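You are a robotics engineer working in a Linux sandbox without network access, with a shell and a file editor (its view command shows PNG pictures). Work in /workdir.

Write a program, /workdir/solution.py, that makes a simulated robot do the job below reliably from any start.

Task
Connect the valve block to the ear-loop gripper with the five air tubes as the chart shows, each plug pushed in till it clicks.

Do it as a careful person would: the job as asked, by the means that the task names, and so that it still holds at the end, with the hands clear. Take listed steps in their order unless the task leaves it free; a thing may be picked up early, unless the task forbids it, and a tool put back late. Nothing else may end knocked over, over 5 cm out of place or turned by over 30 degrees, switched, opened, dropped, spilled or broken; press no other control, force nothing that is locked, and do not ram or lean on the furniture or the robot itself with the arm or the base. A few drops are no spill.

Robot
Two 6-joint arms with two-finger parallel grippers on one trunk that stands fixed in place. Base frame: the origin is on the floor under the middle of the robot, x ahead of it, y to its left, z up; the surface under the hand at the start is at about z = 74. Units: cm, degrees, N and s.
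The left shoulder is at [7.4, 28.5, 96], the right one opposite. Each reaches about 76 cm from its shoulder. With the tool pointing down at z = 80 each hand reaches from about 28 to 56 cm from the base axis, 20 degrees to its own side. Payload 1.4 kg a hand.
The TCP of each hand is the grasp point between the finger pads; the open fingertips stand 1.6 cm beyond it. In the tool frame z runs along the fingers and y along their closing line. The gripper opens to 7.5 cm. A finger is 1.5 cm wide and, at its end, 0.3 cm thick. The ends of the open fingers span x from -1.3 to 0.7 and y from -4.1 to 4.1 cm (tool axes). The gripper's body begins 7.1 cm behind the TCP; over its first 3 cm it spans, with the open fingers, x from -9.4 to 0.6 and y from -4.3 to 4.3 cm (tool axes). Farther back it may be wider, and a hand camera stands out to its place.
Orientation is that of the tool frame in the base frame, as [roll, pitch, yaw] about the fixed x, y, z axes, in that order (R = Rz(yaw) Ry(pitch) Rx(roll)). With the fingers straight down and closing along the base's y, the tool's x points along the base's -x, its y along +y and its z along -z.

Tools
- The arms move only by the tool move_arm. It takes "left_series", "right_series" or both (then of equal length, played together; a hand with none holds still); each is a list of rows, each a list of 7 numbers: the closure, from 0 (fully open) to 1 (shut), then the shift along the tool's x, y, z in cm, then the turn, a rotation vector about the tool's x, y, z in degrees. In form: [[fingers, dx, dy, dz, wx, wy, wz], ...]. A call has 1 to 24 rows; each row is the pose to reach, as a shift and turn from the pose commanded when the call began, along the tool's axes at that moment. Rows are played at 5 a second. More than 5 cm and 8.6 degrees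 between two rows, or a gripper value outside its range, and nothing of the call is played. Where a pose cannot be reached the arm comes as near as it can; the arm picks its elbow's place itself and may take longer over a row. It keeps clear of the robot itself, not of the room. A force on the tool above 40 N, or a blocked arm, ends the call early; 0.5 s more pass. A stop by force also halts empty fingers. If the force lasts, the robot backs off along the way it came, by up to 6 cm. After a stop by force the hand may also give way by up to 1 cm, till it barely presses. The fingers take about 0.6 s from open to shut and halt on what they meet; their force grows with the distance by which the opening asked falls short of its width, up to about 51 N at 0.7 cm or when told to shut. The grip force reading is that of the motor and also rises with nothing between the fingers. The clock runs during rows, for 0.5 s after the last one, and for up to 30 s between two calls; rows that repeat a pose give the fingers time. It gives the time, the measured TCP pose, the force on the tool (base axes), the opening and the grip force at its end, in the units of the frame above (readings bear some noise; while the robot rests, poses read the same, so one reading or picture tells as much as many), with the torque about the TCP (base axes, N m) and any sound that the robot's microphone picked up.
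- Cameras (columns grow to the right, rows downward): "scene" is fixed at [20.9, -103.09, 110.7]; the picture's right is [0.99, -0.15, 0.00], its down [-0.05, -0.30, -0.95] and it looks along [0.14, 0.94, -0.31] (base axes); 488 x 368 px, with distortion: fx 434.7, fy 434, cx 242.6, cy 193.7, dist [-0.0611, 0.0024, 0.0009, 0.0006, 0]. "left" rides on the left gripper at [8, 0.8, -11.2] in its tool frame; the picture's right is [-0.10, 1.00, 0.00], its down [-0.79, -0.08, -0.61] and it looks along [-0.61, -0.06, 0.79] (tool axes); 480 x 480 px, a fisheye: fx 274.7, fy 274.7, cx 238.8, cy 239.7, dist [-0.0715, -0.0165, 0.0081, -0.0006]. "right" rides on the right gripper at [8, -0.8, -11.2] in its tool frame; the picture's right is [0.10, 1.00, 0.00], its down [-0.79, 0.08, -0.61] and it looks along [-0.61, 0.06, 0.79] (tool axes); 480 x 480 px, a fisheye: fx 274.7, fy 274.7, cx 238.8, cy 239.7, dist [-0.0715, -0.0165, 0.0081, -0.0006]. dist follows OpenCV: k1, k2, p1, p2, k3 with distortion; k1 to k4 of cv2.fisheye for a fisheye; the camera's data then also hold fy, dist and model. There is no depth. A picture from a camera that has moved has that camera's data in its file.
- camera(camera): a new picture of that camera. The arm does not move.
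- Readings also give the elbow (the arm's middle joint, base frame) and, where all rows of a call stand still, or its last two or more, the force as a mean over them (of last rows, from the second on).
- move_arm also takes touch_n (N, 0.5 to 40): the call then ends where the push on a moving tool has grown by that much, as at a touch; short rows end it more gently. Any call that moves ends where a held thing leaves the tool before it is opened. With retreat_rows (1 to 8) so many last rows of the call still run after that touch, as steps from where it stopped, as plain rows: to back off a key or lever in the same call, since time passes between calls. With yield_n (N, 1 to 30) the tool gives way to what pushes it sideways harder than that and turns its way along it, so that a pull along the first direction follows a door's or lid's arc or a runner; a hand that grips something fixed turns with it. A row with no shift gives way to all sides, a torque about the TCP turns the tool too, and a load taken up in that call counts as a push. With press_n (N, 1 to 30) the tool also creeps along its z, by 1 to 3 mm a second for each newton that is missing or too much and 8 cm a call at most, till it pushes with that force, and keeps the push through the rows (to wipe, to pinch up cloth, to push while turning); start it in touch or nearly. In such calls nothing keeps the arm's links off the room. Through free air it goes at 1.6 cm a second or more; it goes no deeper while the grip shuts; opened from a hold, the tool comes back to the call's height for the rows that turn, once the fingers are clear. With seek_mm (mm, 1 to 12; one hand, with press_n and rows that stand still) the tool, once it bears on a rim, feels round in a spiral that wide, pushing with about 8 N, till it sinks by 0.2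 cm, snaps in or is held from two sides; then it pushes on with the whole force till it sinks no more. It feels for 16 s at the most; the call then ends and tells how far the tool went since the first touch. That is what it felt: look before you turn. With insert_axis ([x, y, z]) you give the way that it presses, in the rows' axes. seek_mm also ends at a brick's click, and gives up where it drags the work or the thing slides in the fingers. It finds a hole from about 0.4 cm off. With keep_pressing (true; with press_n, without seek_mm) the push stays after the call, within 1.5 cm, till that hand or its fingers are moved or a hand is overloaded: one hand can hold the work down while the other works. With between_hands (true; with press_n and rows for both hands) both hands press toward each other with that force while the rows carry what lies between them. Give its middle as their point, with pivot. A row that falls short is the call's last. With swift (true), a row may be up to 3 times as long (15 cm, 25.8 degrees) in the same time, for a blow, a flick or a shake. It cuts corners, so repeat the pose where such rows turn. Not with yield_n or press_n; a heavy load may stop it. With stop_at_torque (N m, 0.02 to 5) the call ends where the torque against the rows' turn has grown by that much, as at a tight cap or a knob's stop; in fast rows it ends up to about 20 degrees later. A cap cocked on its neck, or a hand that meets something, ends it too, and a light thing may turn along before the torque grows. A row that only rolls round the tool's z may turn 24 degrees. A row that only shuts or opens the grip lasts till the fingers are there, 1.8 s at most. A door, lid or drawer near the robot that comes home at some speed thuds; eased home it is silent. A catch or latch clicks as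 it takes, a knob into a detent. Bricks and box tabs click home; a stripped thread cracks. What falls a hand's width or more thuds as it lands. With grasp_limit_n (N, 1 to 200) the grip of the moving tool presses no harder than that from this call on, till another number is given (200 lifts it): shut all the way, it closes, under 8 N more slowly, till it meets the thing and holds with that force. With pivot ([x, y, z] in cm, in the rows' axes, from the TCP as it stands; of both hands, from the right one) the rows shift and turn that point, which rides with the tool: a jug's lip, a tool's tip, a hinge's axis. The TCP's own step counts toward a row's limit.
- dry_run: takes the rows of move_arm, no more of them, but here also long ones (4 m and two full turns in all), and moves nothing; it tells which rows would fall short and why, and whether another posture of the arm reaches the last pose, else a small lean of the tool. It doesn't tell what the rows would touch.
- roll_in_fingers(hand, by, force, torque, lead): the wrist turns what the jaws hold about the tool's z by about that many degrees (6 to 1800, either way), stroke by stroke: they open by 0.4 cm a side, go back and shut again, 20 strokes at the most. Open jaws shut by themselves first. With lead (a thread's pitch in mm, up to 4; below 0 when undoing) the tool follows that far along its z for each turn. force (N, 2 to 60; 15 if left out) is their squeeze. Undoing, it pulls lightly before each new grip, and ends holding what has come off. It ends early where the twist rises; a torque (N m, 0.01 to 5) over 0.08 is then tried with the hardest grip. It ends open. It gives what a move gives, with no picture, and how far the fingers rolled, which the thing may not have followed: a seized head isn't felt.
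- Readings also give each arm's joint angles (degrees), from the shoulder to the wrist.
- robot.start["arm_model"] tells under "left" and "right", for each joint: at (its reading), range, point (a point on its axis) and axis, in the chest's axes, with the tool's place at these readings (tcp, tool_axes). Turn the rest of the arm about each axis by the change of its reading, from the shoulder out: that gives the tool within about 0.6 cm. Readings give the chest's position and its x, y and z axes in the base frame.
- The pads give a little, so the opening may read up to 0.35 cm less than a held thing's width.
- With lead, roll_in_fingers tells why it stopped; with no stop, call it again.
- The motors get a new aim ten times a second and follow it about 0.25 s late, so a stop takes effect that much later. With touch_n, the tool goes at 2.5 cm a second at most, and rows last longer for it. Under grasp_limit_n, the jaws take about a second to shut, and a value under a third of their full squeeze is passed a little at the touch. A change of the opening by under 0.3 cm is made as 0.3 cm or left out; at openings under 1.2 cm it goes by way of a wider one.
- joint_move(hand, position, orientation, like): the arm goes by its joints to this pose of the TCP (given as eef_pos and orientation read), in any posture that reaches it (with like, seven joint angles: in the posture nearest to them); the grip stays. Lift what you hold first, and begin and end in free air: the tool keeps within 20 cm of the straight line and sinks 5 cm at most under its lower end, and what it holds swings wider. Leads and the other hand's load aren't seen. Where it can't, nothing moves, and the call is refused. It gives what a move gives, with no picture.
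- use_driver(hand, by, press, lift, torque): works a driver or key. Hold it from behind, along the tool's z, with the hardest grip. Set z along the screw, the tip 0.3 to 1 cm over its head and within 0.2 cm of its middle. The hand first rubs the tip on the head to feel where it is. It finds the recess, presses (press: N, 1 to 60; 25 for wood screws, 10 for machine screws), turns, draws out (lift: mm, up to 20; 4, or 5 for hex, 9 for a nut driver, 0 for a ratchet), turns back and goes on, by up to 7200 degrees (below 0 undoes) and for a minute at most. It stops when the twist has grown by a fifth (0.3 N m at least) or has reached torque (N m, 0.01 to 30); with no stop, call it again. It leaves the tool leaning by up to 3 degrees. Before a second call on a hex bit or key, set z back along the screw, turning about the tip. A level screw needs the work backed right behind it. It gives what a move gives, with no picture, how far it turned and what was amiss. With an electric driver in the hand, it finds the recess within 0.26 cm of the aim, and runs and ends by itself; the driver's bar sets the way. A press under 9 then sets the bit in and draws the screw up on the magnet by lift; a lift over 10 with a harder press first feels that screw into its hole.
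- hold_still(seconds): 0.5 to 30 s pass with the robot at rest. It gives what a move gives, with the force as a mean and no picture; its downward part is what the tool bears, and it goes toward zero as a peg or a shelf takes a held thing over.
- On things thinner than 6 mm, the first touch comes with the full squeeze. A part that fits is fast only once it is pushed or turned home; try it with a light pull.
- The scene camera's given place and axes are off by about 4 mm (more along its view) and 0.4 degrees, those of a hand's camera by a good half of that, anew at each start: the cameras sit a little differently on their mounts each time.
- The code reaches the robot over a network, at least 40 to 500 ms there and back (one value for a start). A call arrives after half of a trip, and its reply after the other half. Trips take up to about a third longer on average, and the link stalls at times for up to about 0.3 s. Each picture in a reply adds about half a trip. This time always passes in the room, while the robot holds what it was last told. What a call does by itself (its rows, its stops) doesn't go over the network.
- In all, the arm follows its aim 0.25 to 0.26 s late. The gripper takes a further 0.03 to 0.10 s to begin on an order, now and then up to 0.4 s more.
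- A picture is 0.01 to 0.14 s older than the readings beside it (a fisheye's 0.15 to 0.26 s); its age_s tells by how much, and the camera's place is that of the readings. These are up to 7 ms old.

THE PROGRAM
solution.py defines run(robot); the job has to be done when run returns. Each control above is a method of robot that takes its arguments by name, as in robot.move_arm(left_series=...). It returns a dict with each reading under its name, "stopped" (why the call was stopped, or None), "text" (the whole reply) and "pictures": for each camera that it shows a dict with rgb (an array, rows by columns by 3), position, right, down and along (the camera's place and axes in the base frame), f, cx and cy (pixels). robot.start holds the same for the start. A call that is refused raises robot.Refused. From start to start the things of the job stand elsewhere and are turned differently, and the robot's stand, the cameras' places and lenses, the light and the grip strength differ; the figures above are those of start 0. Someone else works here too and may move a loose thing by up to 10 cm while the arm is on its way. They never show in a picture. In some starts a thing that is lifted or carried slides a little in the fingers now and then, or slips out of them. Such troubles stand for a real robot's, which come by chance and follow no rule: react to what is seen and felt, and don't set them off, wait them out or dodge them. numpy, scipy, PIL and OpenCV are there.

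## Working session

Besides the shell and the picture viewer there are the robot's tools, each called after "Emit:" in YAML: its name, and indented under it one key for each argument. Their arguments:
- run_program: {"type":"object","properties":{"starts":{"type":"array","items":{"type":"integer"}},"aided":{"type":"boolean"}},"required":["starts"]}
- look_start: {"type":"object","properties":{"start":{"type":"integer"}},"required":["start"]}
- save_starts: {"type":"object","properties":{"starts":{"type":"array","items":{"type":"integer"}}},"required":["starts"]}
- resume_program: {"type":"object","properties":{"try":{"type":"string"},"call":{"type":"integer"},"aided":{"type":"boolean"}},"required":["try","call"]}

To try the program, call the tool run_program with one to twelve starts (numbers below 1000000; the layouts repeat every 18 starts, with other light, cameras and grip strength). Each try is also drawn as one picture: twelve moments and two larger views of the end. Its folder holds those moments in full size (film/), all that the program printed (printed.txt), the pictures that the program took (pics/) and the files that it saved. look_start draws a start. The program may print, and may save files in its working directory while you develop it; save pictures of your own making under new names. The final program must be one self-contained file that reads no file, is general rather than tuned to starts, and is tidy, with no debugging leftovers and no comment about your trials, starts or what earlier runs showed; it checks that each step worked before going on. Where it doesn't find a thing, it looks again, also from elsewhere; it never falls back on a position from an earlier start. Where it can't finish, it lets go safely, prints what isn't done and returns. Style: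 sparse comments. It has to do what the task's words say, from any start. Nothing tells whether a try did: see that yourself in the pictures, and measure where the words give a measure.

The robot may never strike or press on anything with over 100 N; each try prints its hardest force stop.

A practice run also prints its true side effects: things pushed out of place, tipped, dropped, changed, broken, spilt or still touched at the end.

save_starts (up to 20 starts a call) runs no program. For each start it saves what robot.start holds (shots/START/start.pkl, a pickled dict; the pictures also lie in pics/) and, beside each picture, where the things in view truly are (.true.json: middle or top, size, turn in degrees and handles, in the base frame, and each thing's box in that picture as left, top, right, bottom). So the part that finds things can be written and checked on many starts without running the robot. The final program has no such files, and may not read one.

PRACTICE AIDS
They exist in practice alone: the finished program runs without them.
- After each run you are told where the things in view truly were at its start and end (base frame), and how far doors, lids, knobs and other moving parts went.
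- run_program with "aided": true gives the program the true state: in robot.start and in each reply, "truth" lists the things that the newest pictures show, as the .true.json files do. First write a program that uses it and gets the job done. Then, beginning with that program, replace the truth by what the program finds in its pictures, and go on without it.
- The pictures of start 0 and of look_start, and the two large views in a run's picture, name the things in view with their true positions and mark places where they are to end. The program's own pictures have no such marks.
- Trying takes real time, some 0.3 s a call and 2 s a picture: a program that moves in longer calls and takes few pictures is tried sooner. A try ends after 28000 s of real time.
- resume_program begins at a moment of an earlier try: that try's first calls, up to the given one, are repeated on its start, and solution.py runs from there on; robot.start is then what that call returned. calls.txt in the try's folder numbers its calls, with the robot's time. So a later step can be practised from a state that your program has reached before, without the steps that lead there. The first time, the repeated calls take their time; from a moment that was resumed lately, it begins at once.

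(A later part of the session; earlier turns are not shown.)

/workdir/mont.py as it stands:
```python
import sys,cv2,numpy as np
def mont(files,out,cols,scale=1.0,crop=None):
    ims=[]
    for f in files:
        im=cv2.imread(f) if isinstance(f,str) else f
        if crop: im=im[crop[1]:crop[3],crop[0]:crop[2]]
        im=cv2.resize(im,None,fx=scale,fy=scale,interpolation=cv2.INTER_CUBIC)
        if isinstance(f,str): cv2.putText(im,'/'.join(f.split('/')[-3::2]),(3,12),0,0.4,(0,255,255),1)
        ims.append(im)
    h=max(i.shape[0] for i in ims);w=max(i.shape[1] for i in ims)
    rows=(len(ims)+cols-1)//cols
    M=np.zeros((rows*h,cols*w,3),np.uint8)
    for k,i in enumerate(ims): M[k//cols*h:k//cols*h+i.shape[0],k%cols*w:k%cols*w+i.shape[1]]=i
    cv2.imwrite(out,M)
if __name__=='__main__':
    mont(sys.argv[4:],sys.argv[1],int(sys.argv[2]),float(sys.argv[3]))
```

View /workdir/v/a.png

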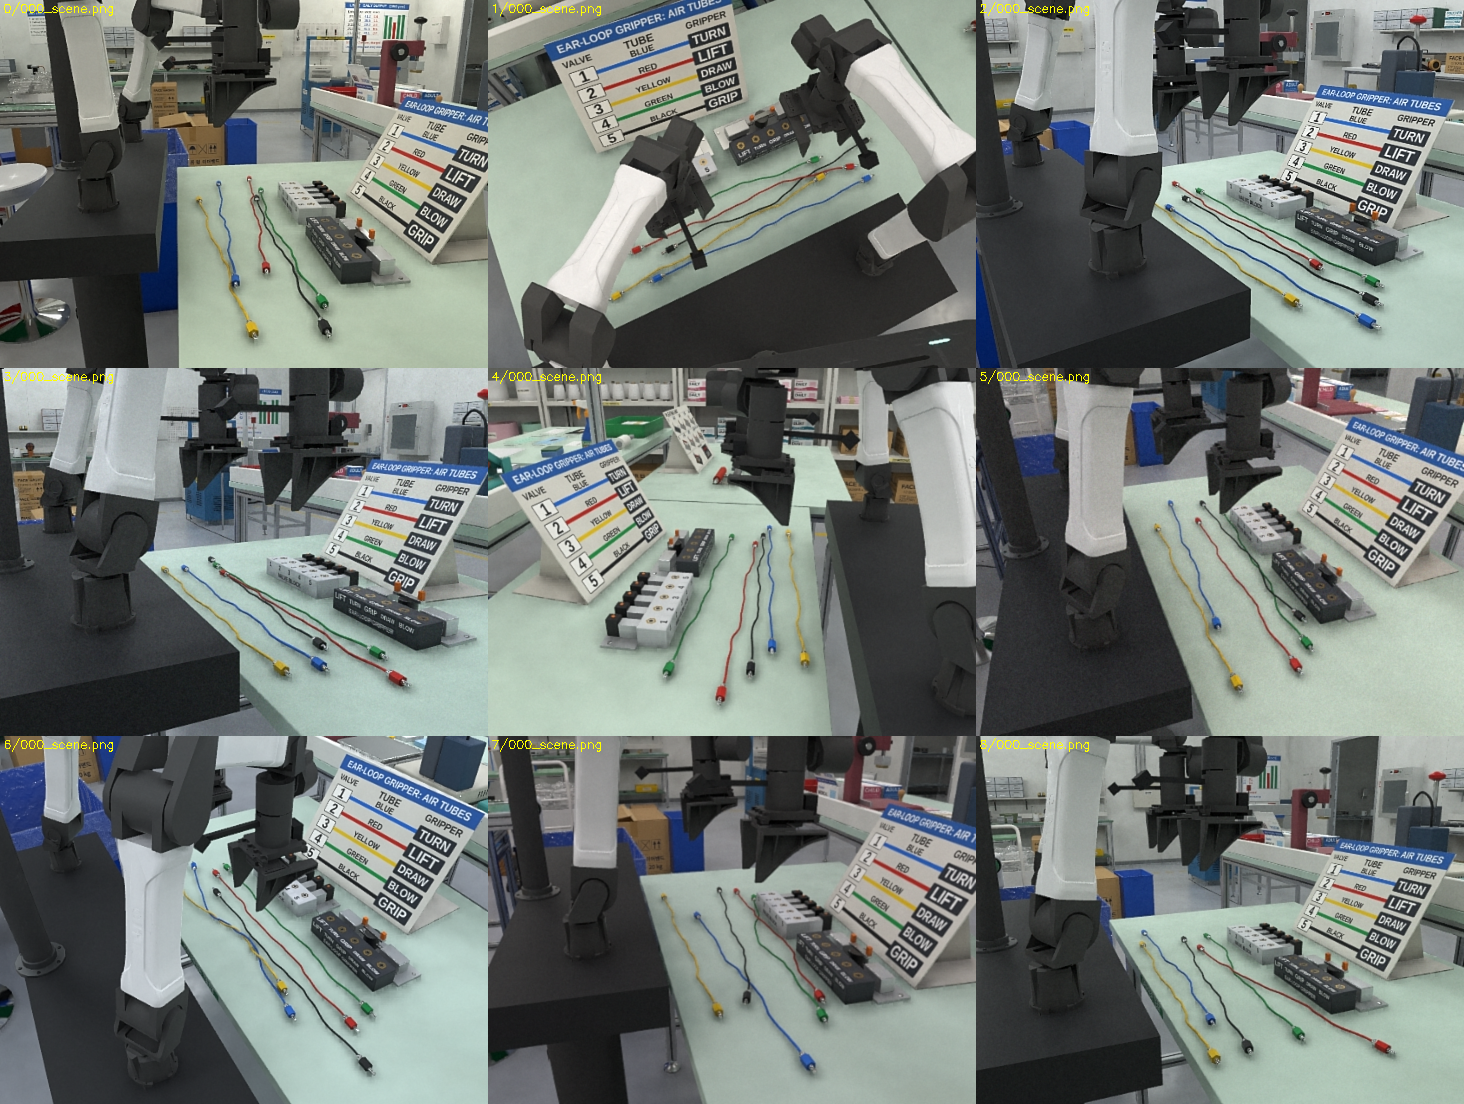

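View /workdir/v/b.png

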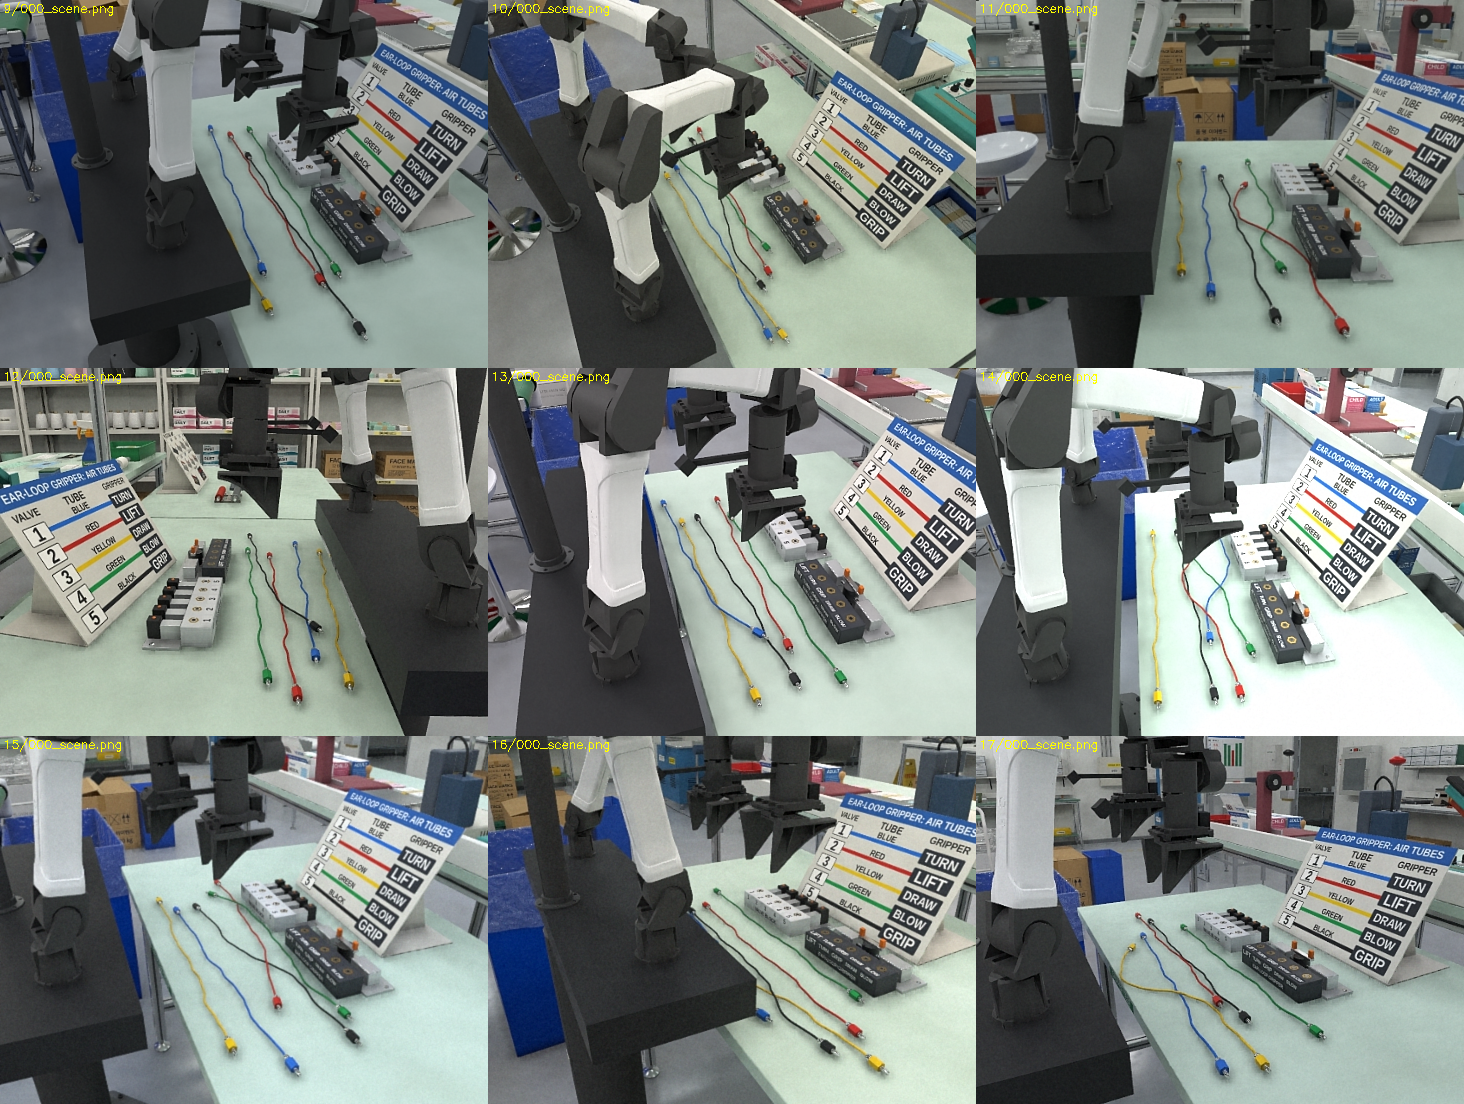

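View /workdir/v/c.png

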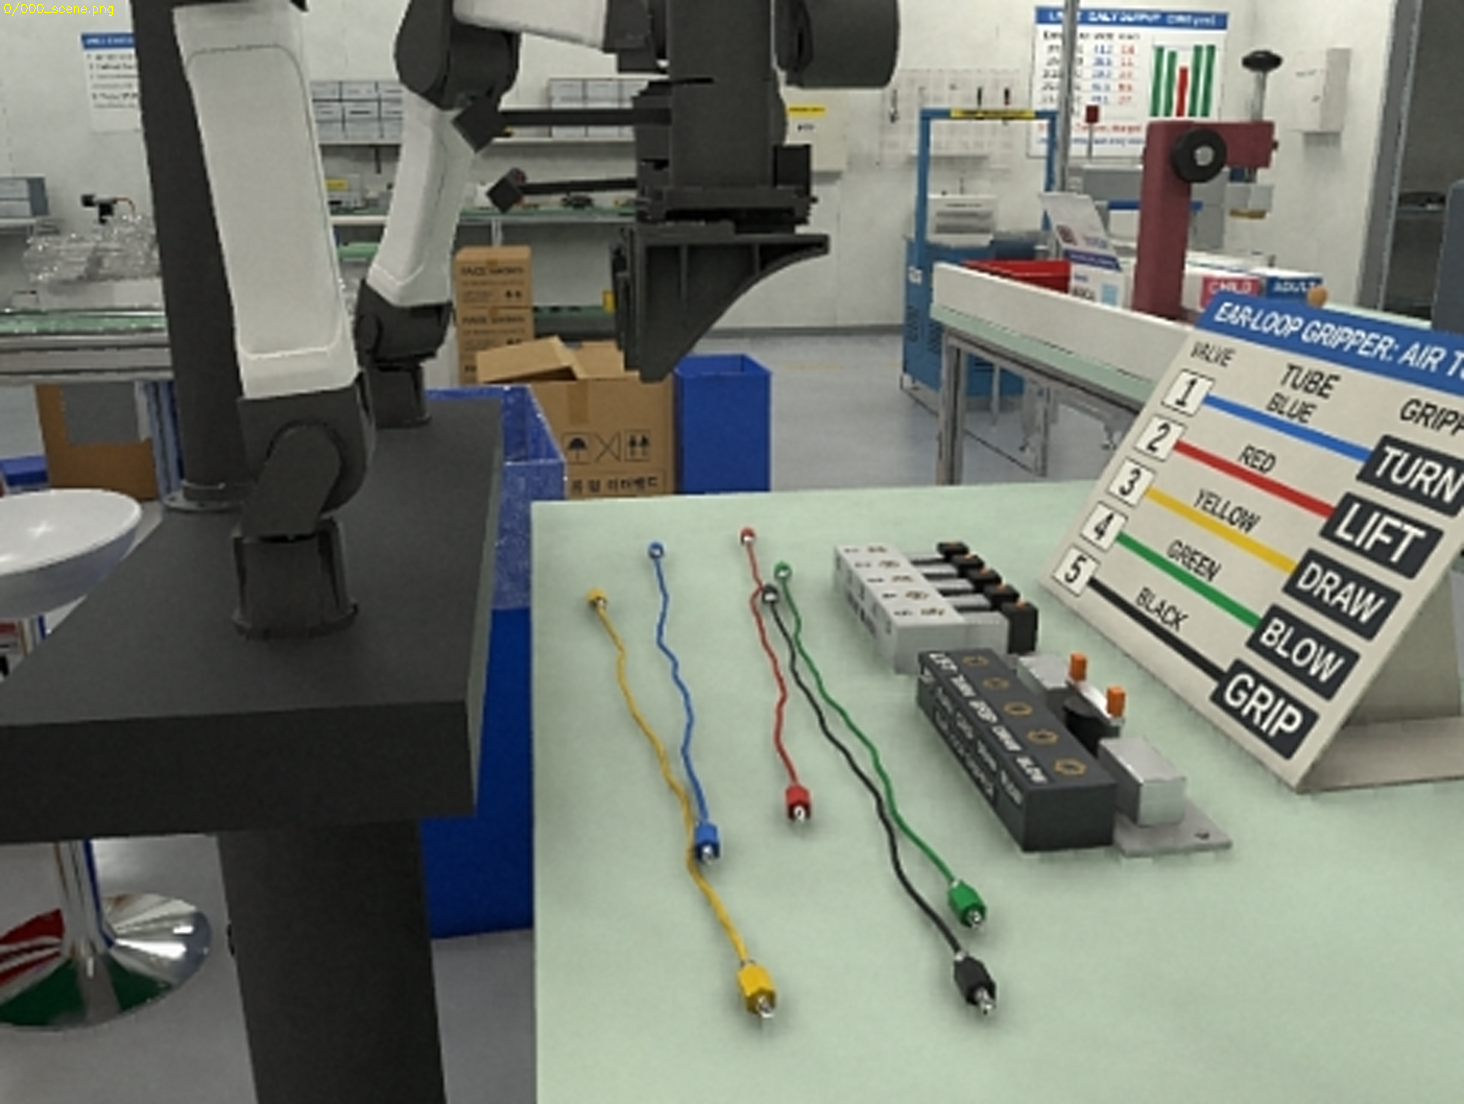

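View /workdir/v/d.png

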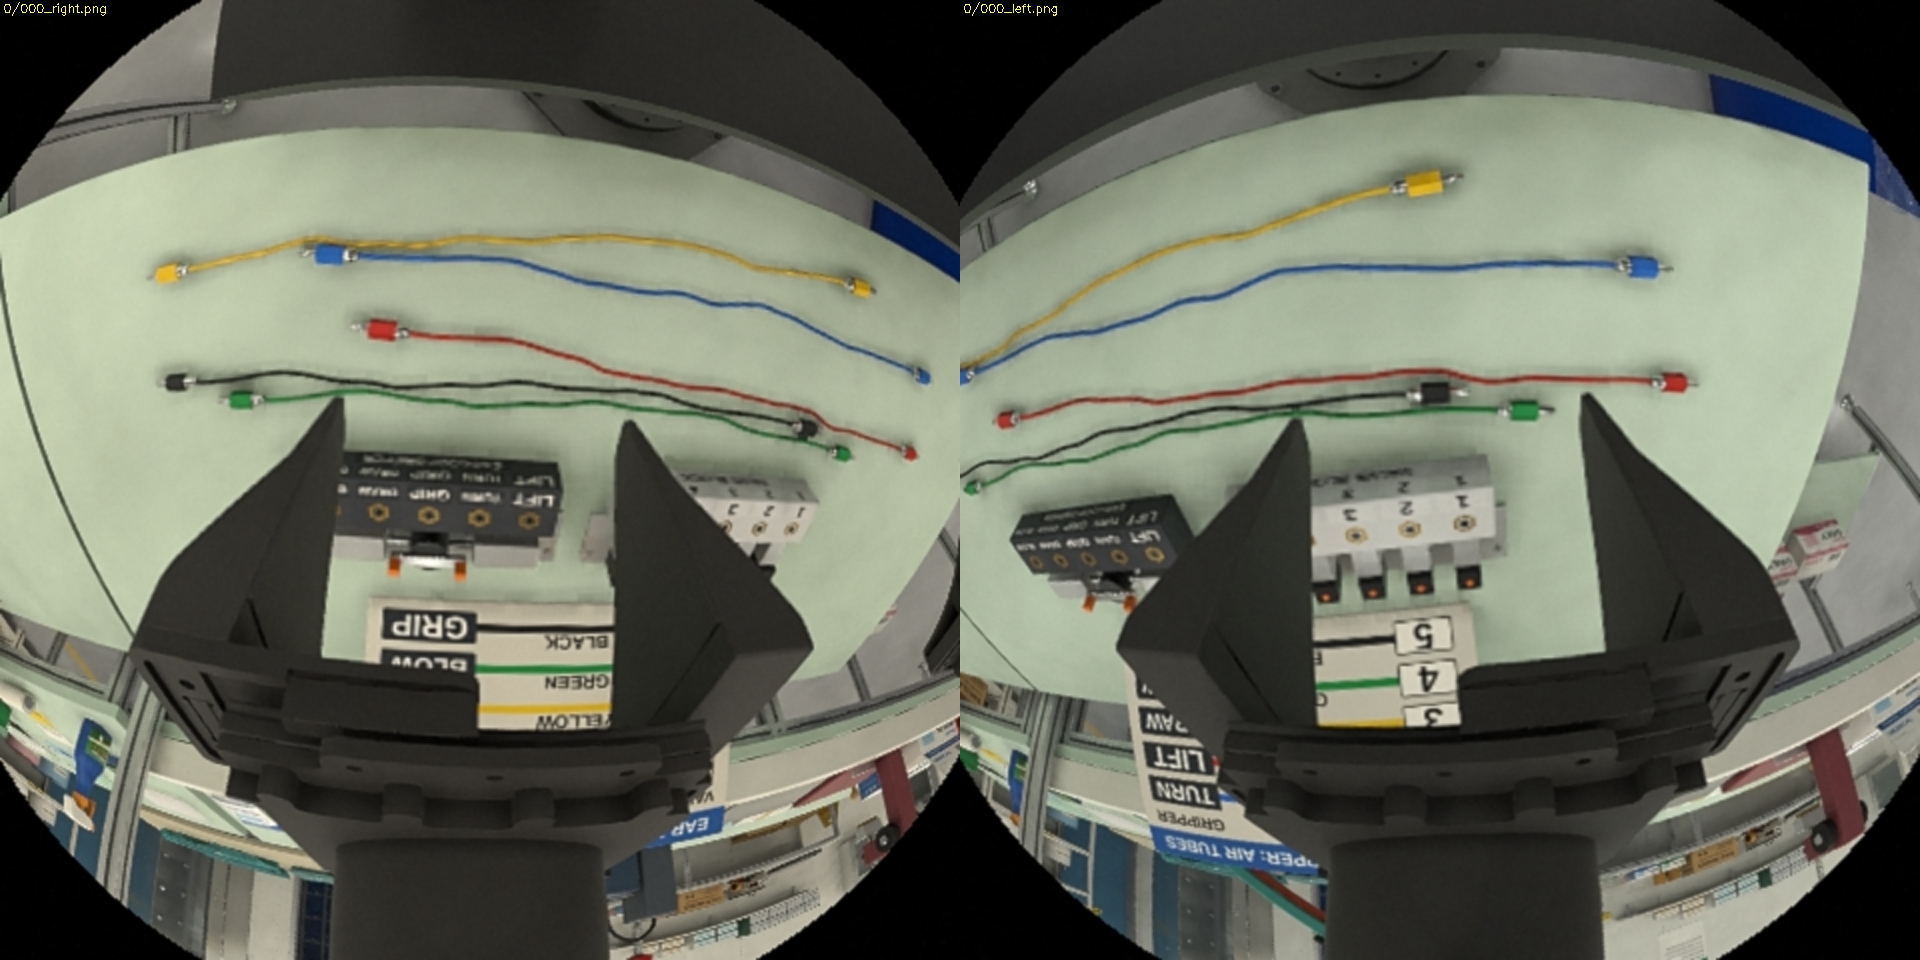

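```bash
cd /workdir; python3 mont.py v/a.png 4 1 shots/{1..6}/pics/000_{right,left}.png;python3 mont.py v/b.png 4 1 shots/{7..12}/pics/000_{right,left}.png; python3 mont.py v/c.png 4 1 shots/{13..17}/pics/000_{right,left}.png
python3 - <<'E'
import json,pickle
for s in range(18):
    d=pickle.load(open(f'shots/{s}/start.pkl','rb'))
    T={}
    for c in ('scene','left','right'):
        for t in json.load(open(f'shots/{s}/pics/000_{c}.true.json'))['things']:
            if 'tube' in t['name']: continue
            T[(t['name'],tuple(t['centre']))]=t
    print(s,d['left_eef_pos'],d['left_orientation'],d['right_eef_pos'],d['right_orientation'],d['chest position'],d['pictures']['scene']['position'], d['pictures']['left']['f'])
    print('   ',' | '.join(f"{k[0][:3]} {k[1]} {t['yaw']:.0f} {t['tilt']}" for k,t in T.items() if k[1][1]>-18))
    print('   ',' | '.join(f"{k[0][:3]} {k[1]} {t['yaw']:.0f} {t['tilt']}" for k,t in T.items() if k[1][1]<=-18))
E
```

```text
0 [27.26, 2.39, 97.26] [-179.8, 0.5, 179.9] [26.79, -28.86, 101.04] [179.6, 0.0, -179.9] [-0.02, -0.01, 96.01] [  20.9  -103.09  110.7 ] 274.7
    blu (31.1, 17.9, 74.7) -3 90 | red (40.7, 21.5, 74.7) -6 90 | yel (24.7, 4.0, 74.7) 5 90 | gre (42.1, 9.4, 74.7) -7 90 | bla (39.7, 3.2, 74.7) -4 90
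    blu (28.6, -39.6, 74.7) -4 90 | red (34.6, -35.8, 74.7) -6 90 | yel (29.2, -53.5, 74.7) 4 90 | gre (41.0, -48.1, 74.7) 1 90 | bla (39.3, -54.4, 74.7) 0 90
1 [27.13, 3.24, 97.18] [180.0, 0.3, 179.8] [28.78, -26.92, 102.25] [179.5, 0.0, 180.0] [-0.01, 0.02, 96.01] [  6.85   3.05 176.69] 274.7
    blu (23.8, 13.7, 74.7) 0 90 | red (32.1, 15.6, 74.7) 0 90 | yel (24.1, 23.9, 74.7) 5 90 | gre (39.4, 23.0, 74.7) -5 90 | bla (28.9, 8.3, 74.7) 5 90
    blu (24.2, -43.9, 74.7) 0 90 | red (28.7, -41.6, 74.7) -17 90 | yel (29.5, -33.5, 74.7) 5 90 | gre (34.2, -34.4, 74.7) -5 90 | bla (33.2, -48.8, 74.7) 4 90
2 [26.79, 4.92, 97.21] [-179.3, -0.1, 179.8] [28.71, -16.84, 100.99] [179.6, 0.0, -179.9] [-0.0, 0.01, 96.03] [ -9.89 -79.45 111.94] 274.7
    blu (33.5, 13.7, 74.7) 3 90 | red (43.4, 30.4, 74.7) -2 90 | yel (32.1, 23.7, 74.7) -1 90 | gre (45.9, 21.1, 74.7) 0 90 | bla (39.9, 17.4, 74.7) 1 90
    blu (36.1, -43.9, 74.7) 3 90 | red (42.1, -27.1, 74.7) -8 90 | yel (30.9, -33.9, 74.7) -1 90 | gre (45.7, -36.5, 74.7) 0 90 | bla (41.0, -40.2, 74.7) 2 90
3 [31.32, 11.14, 97.2] [-179.5, -0.1, 179.8] [33.48, -20.79, 97.15] [179.6, 0.0, -179.9] [0.01, -0.01, 96.0] [ -1.1  -80.61 105.13] 274.7
    blu (34.1, 27.0, 74.7) 0 90 | red (41.1, 18.9, 74.7) 4 90 | yel (29.3, 28.1, 74.7) 0 90 | gre (42.2, 26.2, 74.7) -2 90 | bla (43.4, 32.5, 74.7) -3 90
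    blu (34.6, -30.6, 74.7) 0 90 | red (41.5, -38.7, 74.7) -1 90 | yel (29.2, -29.5, 74.7) 0 90 | gre (44.4, -31.4, 74.7) 0 90 | bla (38.6, -24.9, 74.7) -5 90
4 [27.38, 1.2, 97.24] [-179.9, 0.5, 179.8] [31.72, -23.4, 97.14] [179.6, 0.1, 180.0] [-0.0, -0.0, 96.01] [ 27.4   68.12 119.15] 274.7
    blu (28.1, 8.9, 74.7) 3 90 | red (35.0, 21.7, 74.7) 0 90 | yel (22.5, 11.8, 74.7) 3 90 | gre (44.3, 17.3, 74.7) -2 90 | bla (31.2, 15.4, 74.7) 2 90
    blu (31.6, -48.5, 74.7) 3 90 | red (34.7, -35.9, 74.7) 0 90 | yel (26.0, -45.7, 74.7) 3 90 | gre (41.8, -40.2, 74.7) -2 90 | bla (33.0, -42.1, 74.7) 2 90
5 [25.76, 8.79, 99.44] [179.2, -0.3, 179.7] [30.15, -13.89, 97.16] [179.5, -0.2, -179.5] [-0.02, -0.01, 96.0] [  7.7 -76.7 125.1] 274.7
    blu (32.6, 36.2, 74.7) -5 90 | red (37.0, 21.9, 74.7) -1 90 | yel (25.4, 21.6, 74.7) 0 90 | gre (45.6, 25.6, 74.7) -4 90 | bla (41.8, 32.9, 74.7) 0 90
    blu (27.4, -21.2, 74.7) -5 90 | red (36.4, -35.7, 74.7) -1 90 | yel (25.6, -36.0, 74.7) 0 90 | gre (40.8, -31.6, 74.7) 1 90 | bla (43.3, -24.5, 74.7) 9 90
6 [26.07, 8.66, 101.26] [180.0, 0.6, -180.0] [30.5, -13.27, 97.17] [179.6, 0.0, -179.9] [0.0, 0.02, 96.01] [  0.43 -67.01 140.85] 274.7
    blu (38.3, 32.0, 74.7) -17 90 | red (42.1, 25.8, 74.7) 0 90 | yel (36.1, 38.0, 74.7) -20 90 | gre (46.0, 27.0, 74.7) 1 90 | bla (38.4, 17.7, 74.7) 0 90
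    blu (33.7, -24.1, 74.7) -7 90 | red (42.1, -31.8, 74.7) 0 90 | yel (35.8, -18.0, 74.7) -7 89 | gre (47.0, -30.6, 74.7) 1 90 | bla (38.8, -39.9, 74.7) 0 90
7 [27.35, 1.61, 97.26] [-179.9, 0.5, 179.8] [31.64, -30.0, 97.15] [179.7, 0.4, -179.4] [0.0, -0.0, 96.01] [ 10.42 -95.38 116.61] 274.7
    blu (29.8, 7.5, 74.7) 4 90 | red (44.1, 22.7, 74.7) -2 90 | yel (23.7, 23.3, 74.7) 1 90 | gre (47.2, 16.3, 74.7) -14 90 | bla (39.6, 24.9, 74.7) -7 90
    blu (33.9, -49.9, 74.7) 4 90 | red (42.8, -34.6, 74.7) -4 90 | yel (25.0, -34.3, 74.7) 1 90 | gre (40.7, -40.1, 74.7) -8 90 | bla (30.6, -31.8, 74.7) -23 89
8 [30.45, 13.98, 101.95] [179.9, 0.5, 179.8] [29.42, -16.01, 101.75] [-179.9, 0.6, 180.0] [0.01, -0.02, 96.01] [  6.74 -86.   110.48] 274.7
    blu (31.1, 35.4, 74.7) 2 90 | red (41.5, 15.9, 74.7) 1 90 | yel (28.3, 24.6, 74.7) -2 90 | gre (46.6, 25.1, 74.7) 3 90 | bla (39.8, 24.7, 74.7) -7 90
    blu (30.1, -22.0, 74.7) -6 90 | red (51.4, -40.6, 74.7) 10 90 | yel (26.6, -33.0, 74.7) -2 90 | gre (41.6, -31.9, 74.7) -7 90 | bla (32.2, -32.5, 74.7) -9 90
9 [27.4, 0.51, 97.27] [-179.8, 0.5, 179.9] [30.46, -25.0, 97.15] [179.6, 0.1, -179.9] [0.01, -0.01, 96.0] [ -0.43 -85.87 137.31] 274.7
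    blu (28.5, 24.6, 74.7) -6 90 | red (32.8, 18.8, 74.7) -1 90 | yel (18.1, 16.3, 74.7) 2 90 | gre (39.1, 20.0, 74.7) -3 90 | bla (33.9, 6.8, 74.7) 0 90
    blu (22.7, -32.7, 74.7) -6 90 | red (32.1, -38.7, 74.7) -1 90 | yel (20.4, -41.3, 74.7) 2 90 | gre (36.1, -37.5, 74.7) -3 90 | bla (33.4, -50.8, 74.7) 0 90
10 [26.4, 6.6, 97.2] [-179.5, -0.1, 179.8] [29.67, -15.25, 97.11] [179.7, -0.1, -180.0] [-0.01, -0.0, 96.01] [  9.6  -63.85 157.46] 274.7
    blu (29.0, 13.8, 74.7) 2 90 | red (42.5, 27.1, 74.7) -6 90 | yel (25.3, 11.9, 74.7) 0 90 | gre (28.8, 32.3, 74.7) 11 90 | bla (38.3, 23.4, 74.7) 16 90
    blu (28.8, -43.7, 74.7) 0 90 | red (36.7, -30.1, 74.7) -2 90 | yel (31.7, -45.3, 74.7) -172 90 | gre (39.9, -23.8, 74.7) 9 89 | bla (33.4, -32.6, 74.7) 7 90
11 [32.28, 9.11, 97.14] [179.9, 0.5, -180.0] [33.15, -21.33, 97.15] [179.7, 0.0, -180.0] [-0.01, -0.01, 95.98] [ 21.67 -96.03 114.42] 274.7
    blu (24.3, 22.0, 74.7) 0 90 | red (33.8, 9.2, 74.7) -25 90 | yel (17.8, 28.2, 74.7) 2 90 | gre (36.6, 27.3, 74.7) -2 90 | bla (28.4, 15.0, 74.7) 4 90
    blu (24.0, -35.6, 74.7) 0 90 | red (41.2, -45.2, 74.7) 4 90 | yel (19.5, -29.4, 74.7) 2 90 | gre (35.8, -29.4, 74.7) 12 90 | bla (32.7, -42.4, 74.7) 4 90
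12 [31.35, 11.62, 97.17] [179.8, 0.3, 179.8] [29.97, -14.85, 97.18] [-180.0, 0.5, -179.9] [0.02, -0.01, 95.98] [ 33.15  82.92 114.3 ] 274.7
    blu (23.7, 24.0, 74.7) -1 90 | red (27.5, 34.1, 74.7) 3 90 | yel (19.5, 30.7, 74.7) -3 90 | gre (31.7, 30.2, 74.7) 5 90 | bla (22.5, 14.7, 74.7) 26 87
    blu (23.0, -33.5, 74.7) -1 90 | red (30.6, -23.4, 74.7) 3 90 | yel (16.8, -26.8, 74.7) -3 90 | gre (36.5, -27.2, 74.7) 5 90 | bla (36.4, -40.5, 74.7) 9 90
13 [25.58, 9.78, 102.31] [179.9, 0.3, 179.8] [29.98, -14.31, 97.17] [179.6, -0.1, -179.7] [0.01, 0.02, 95.99] [ 12.04 -72.6  136.31] 274.7
    blu (22.5, 35.1, 74.7) 4 90 | red (38.1, 32.5, 74.7) -1 90 | yel (25.7, 23.5, 74.7) 1 90 | gre (39.3, 22.6, 74.7) 3 90 | bla (30.3, 24.6, 74.7) 4 90
    blu (32.4, -20.6, 74.7) 33 90 | red (36.7, -25.1, 74.7) -1 90 | yel (27.0, -34.0, 74.7) 2 90 | gre (42.7, -34.9, 74.7) 3 90 | bla (34.8, -32.9, 74.7) 3 90
14 [25.89, 8.3, 99.97] [-179.5, -0.1, 179.9] [29.76, -15.28, 97.15] [180.0, 0.4, 180.0] [0.0, -0.0, 95.99] [ 25.32 -72.67 134.49] 274.7
    blu (40.0, 36.4, 74.7) 12 90 | red (37.4, 22.9, 74.7) -18 90 | yel (24.3, 26.4, 74.7) -2 90 | gre (32.4, 33.2, 74.7) 6 90 | bla (31.4, 25.3, 74.7) 1 90
    blu (34.1, -18.3, 74.7) -3 90 | red (37.2, -32.6, 74.7) 0 90 | yel (22.3, -31.2, 74.7) -2 90 | gre (41.8, -23.2, 74.7) 9 90 | bla (32.5, -32.2, 74.7) 1 90
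15 [27.25, 2.51, 97.22] [-180.0, 0.4, 179.8] [32.86, -21.69, 97.16] [179.6, -0.1, -180.0] [-0.01, -0.01, 96.0] [ 12.17 -92.03 124.2 ] 274.7
    blu (32.7, 8.1, 74.7) 3 90 | red (47.8, 21.6, 74.7) 3 90 | yel (29.8, 15.3, 74.7) -1 90 | gre (43.9, 14.5, 74.7) 22 87 | bla (37.8, 8.5, 74.7) 9 90
    blu (36.1, -49.4, 74.7) 3 90 | red (40.3, -35.1, 74.7) 166 90 | yel (29.1, -42.3, 74.7) -1 90 | gre (50.0, -41.8, 74.7) 6 90 | bla (48.0, -47.4, 74.7) 3 90
16 [27.39, 0.66, 97.25] [-179.8, 0.5, 179.8] [23.73, -31.41, 99.68] [179.9, 0.0, -179.3] [-0.01, -0.01, 96.0] [-12.83 -93.11 121.28] 274.7
    blu (24.4, 17.9, 74.7) 4 90 | red (31.5, 8.9, 74.7) 0 90 | yel (19.3, 0.1, 74.7) 5 90 | gre (38.3, 16.6, 74.7) 0 90 | bla (26.9, 7.3, 74.7) -1 90
    blu (20.7, -38.5, 74.7) 9 90 | red (31.5, -48.7, 74.7) 0 90 | yel (29.3, -56.2, 74.7) 2 90 | gre (38.2, -41.0, 74.7) 0 90 | bla (25.3, -49.9, 74.7) 7 90
17 [30.31, 14.26, 102.07] [179.8, 0.4, 179.8] [29.97, -14.53, 97.17] [179.5, 0.1, -179.8] [-0.0, 0.01, 95.99] [  8.67 -82.97 113.09] 274.7
    blu (35.5, 19.2, 74.7) -6 90 | red (39.0, 36.7, 74.7) 0 90 | yel (30.7, 12.5, 74.7) -36 90 | gre (47.4, 20.7, 74.7) 0 90 | bla (40.8, 29.7, 74.7) -1 90
    blu (30.2, -38.2, 74.7) -6 90 | red (37.8, -20.8, 74.7) -6 90 | yel (35.8, -39.8, 74.7) -4 90 | gre (47.8, -36.9, 74.7) 0 90 | bla (39.6, -27.9, 74.7) -3 90
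```

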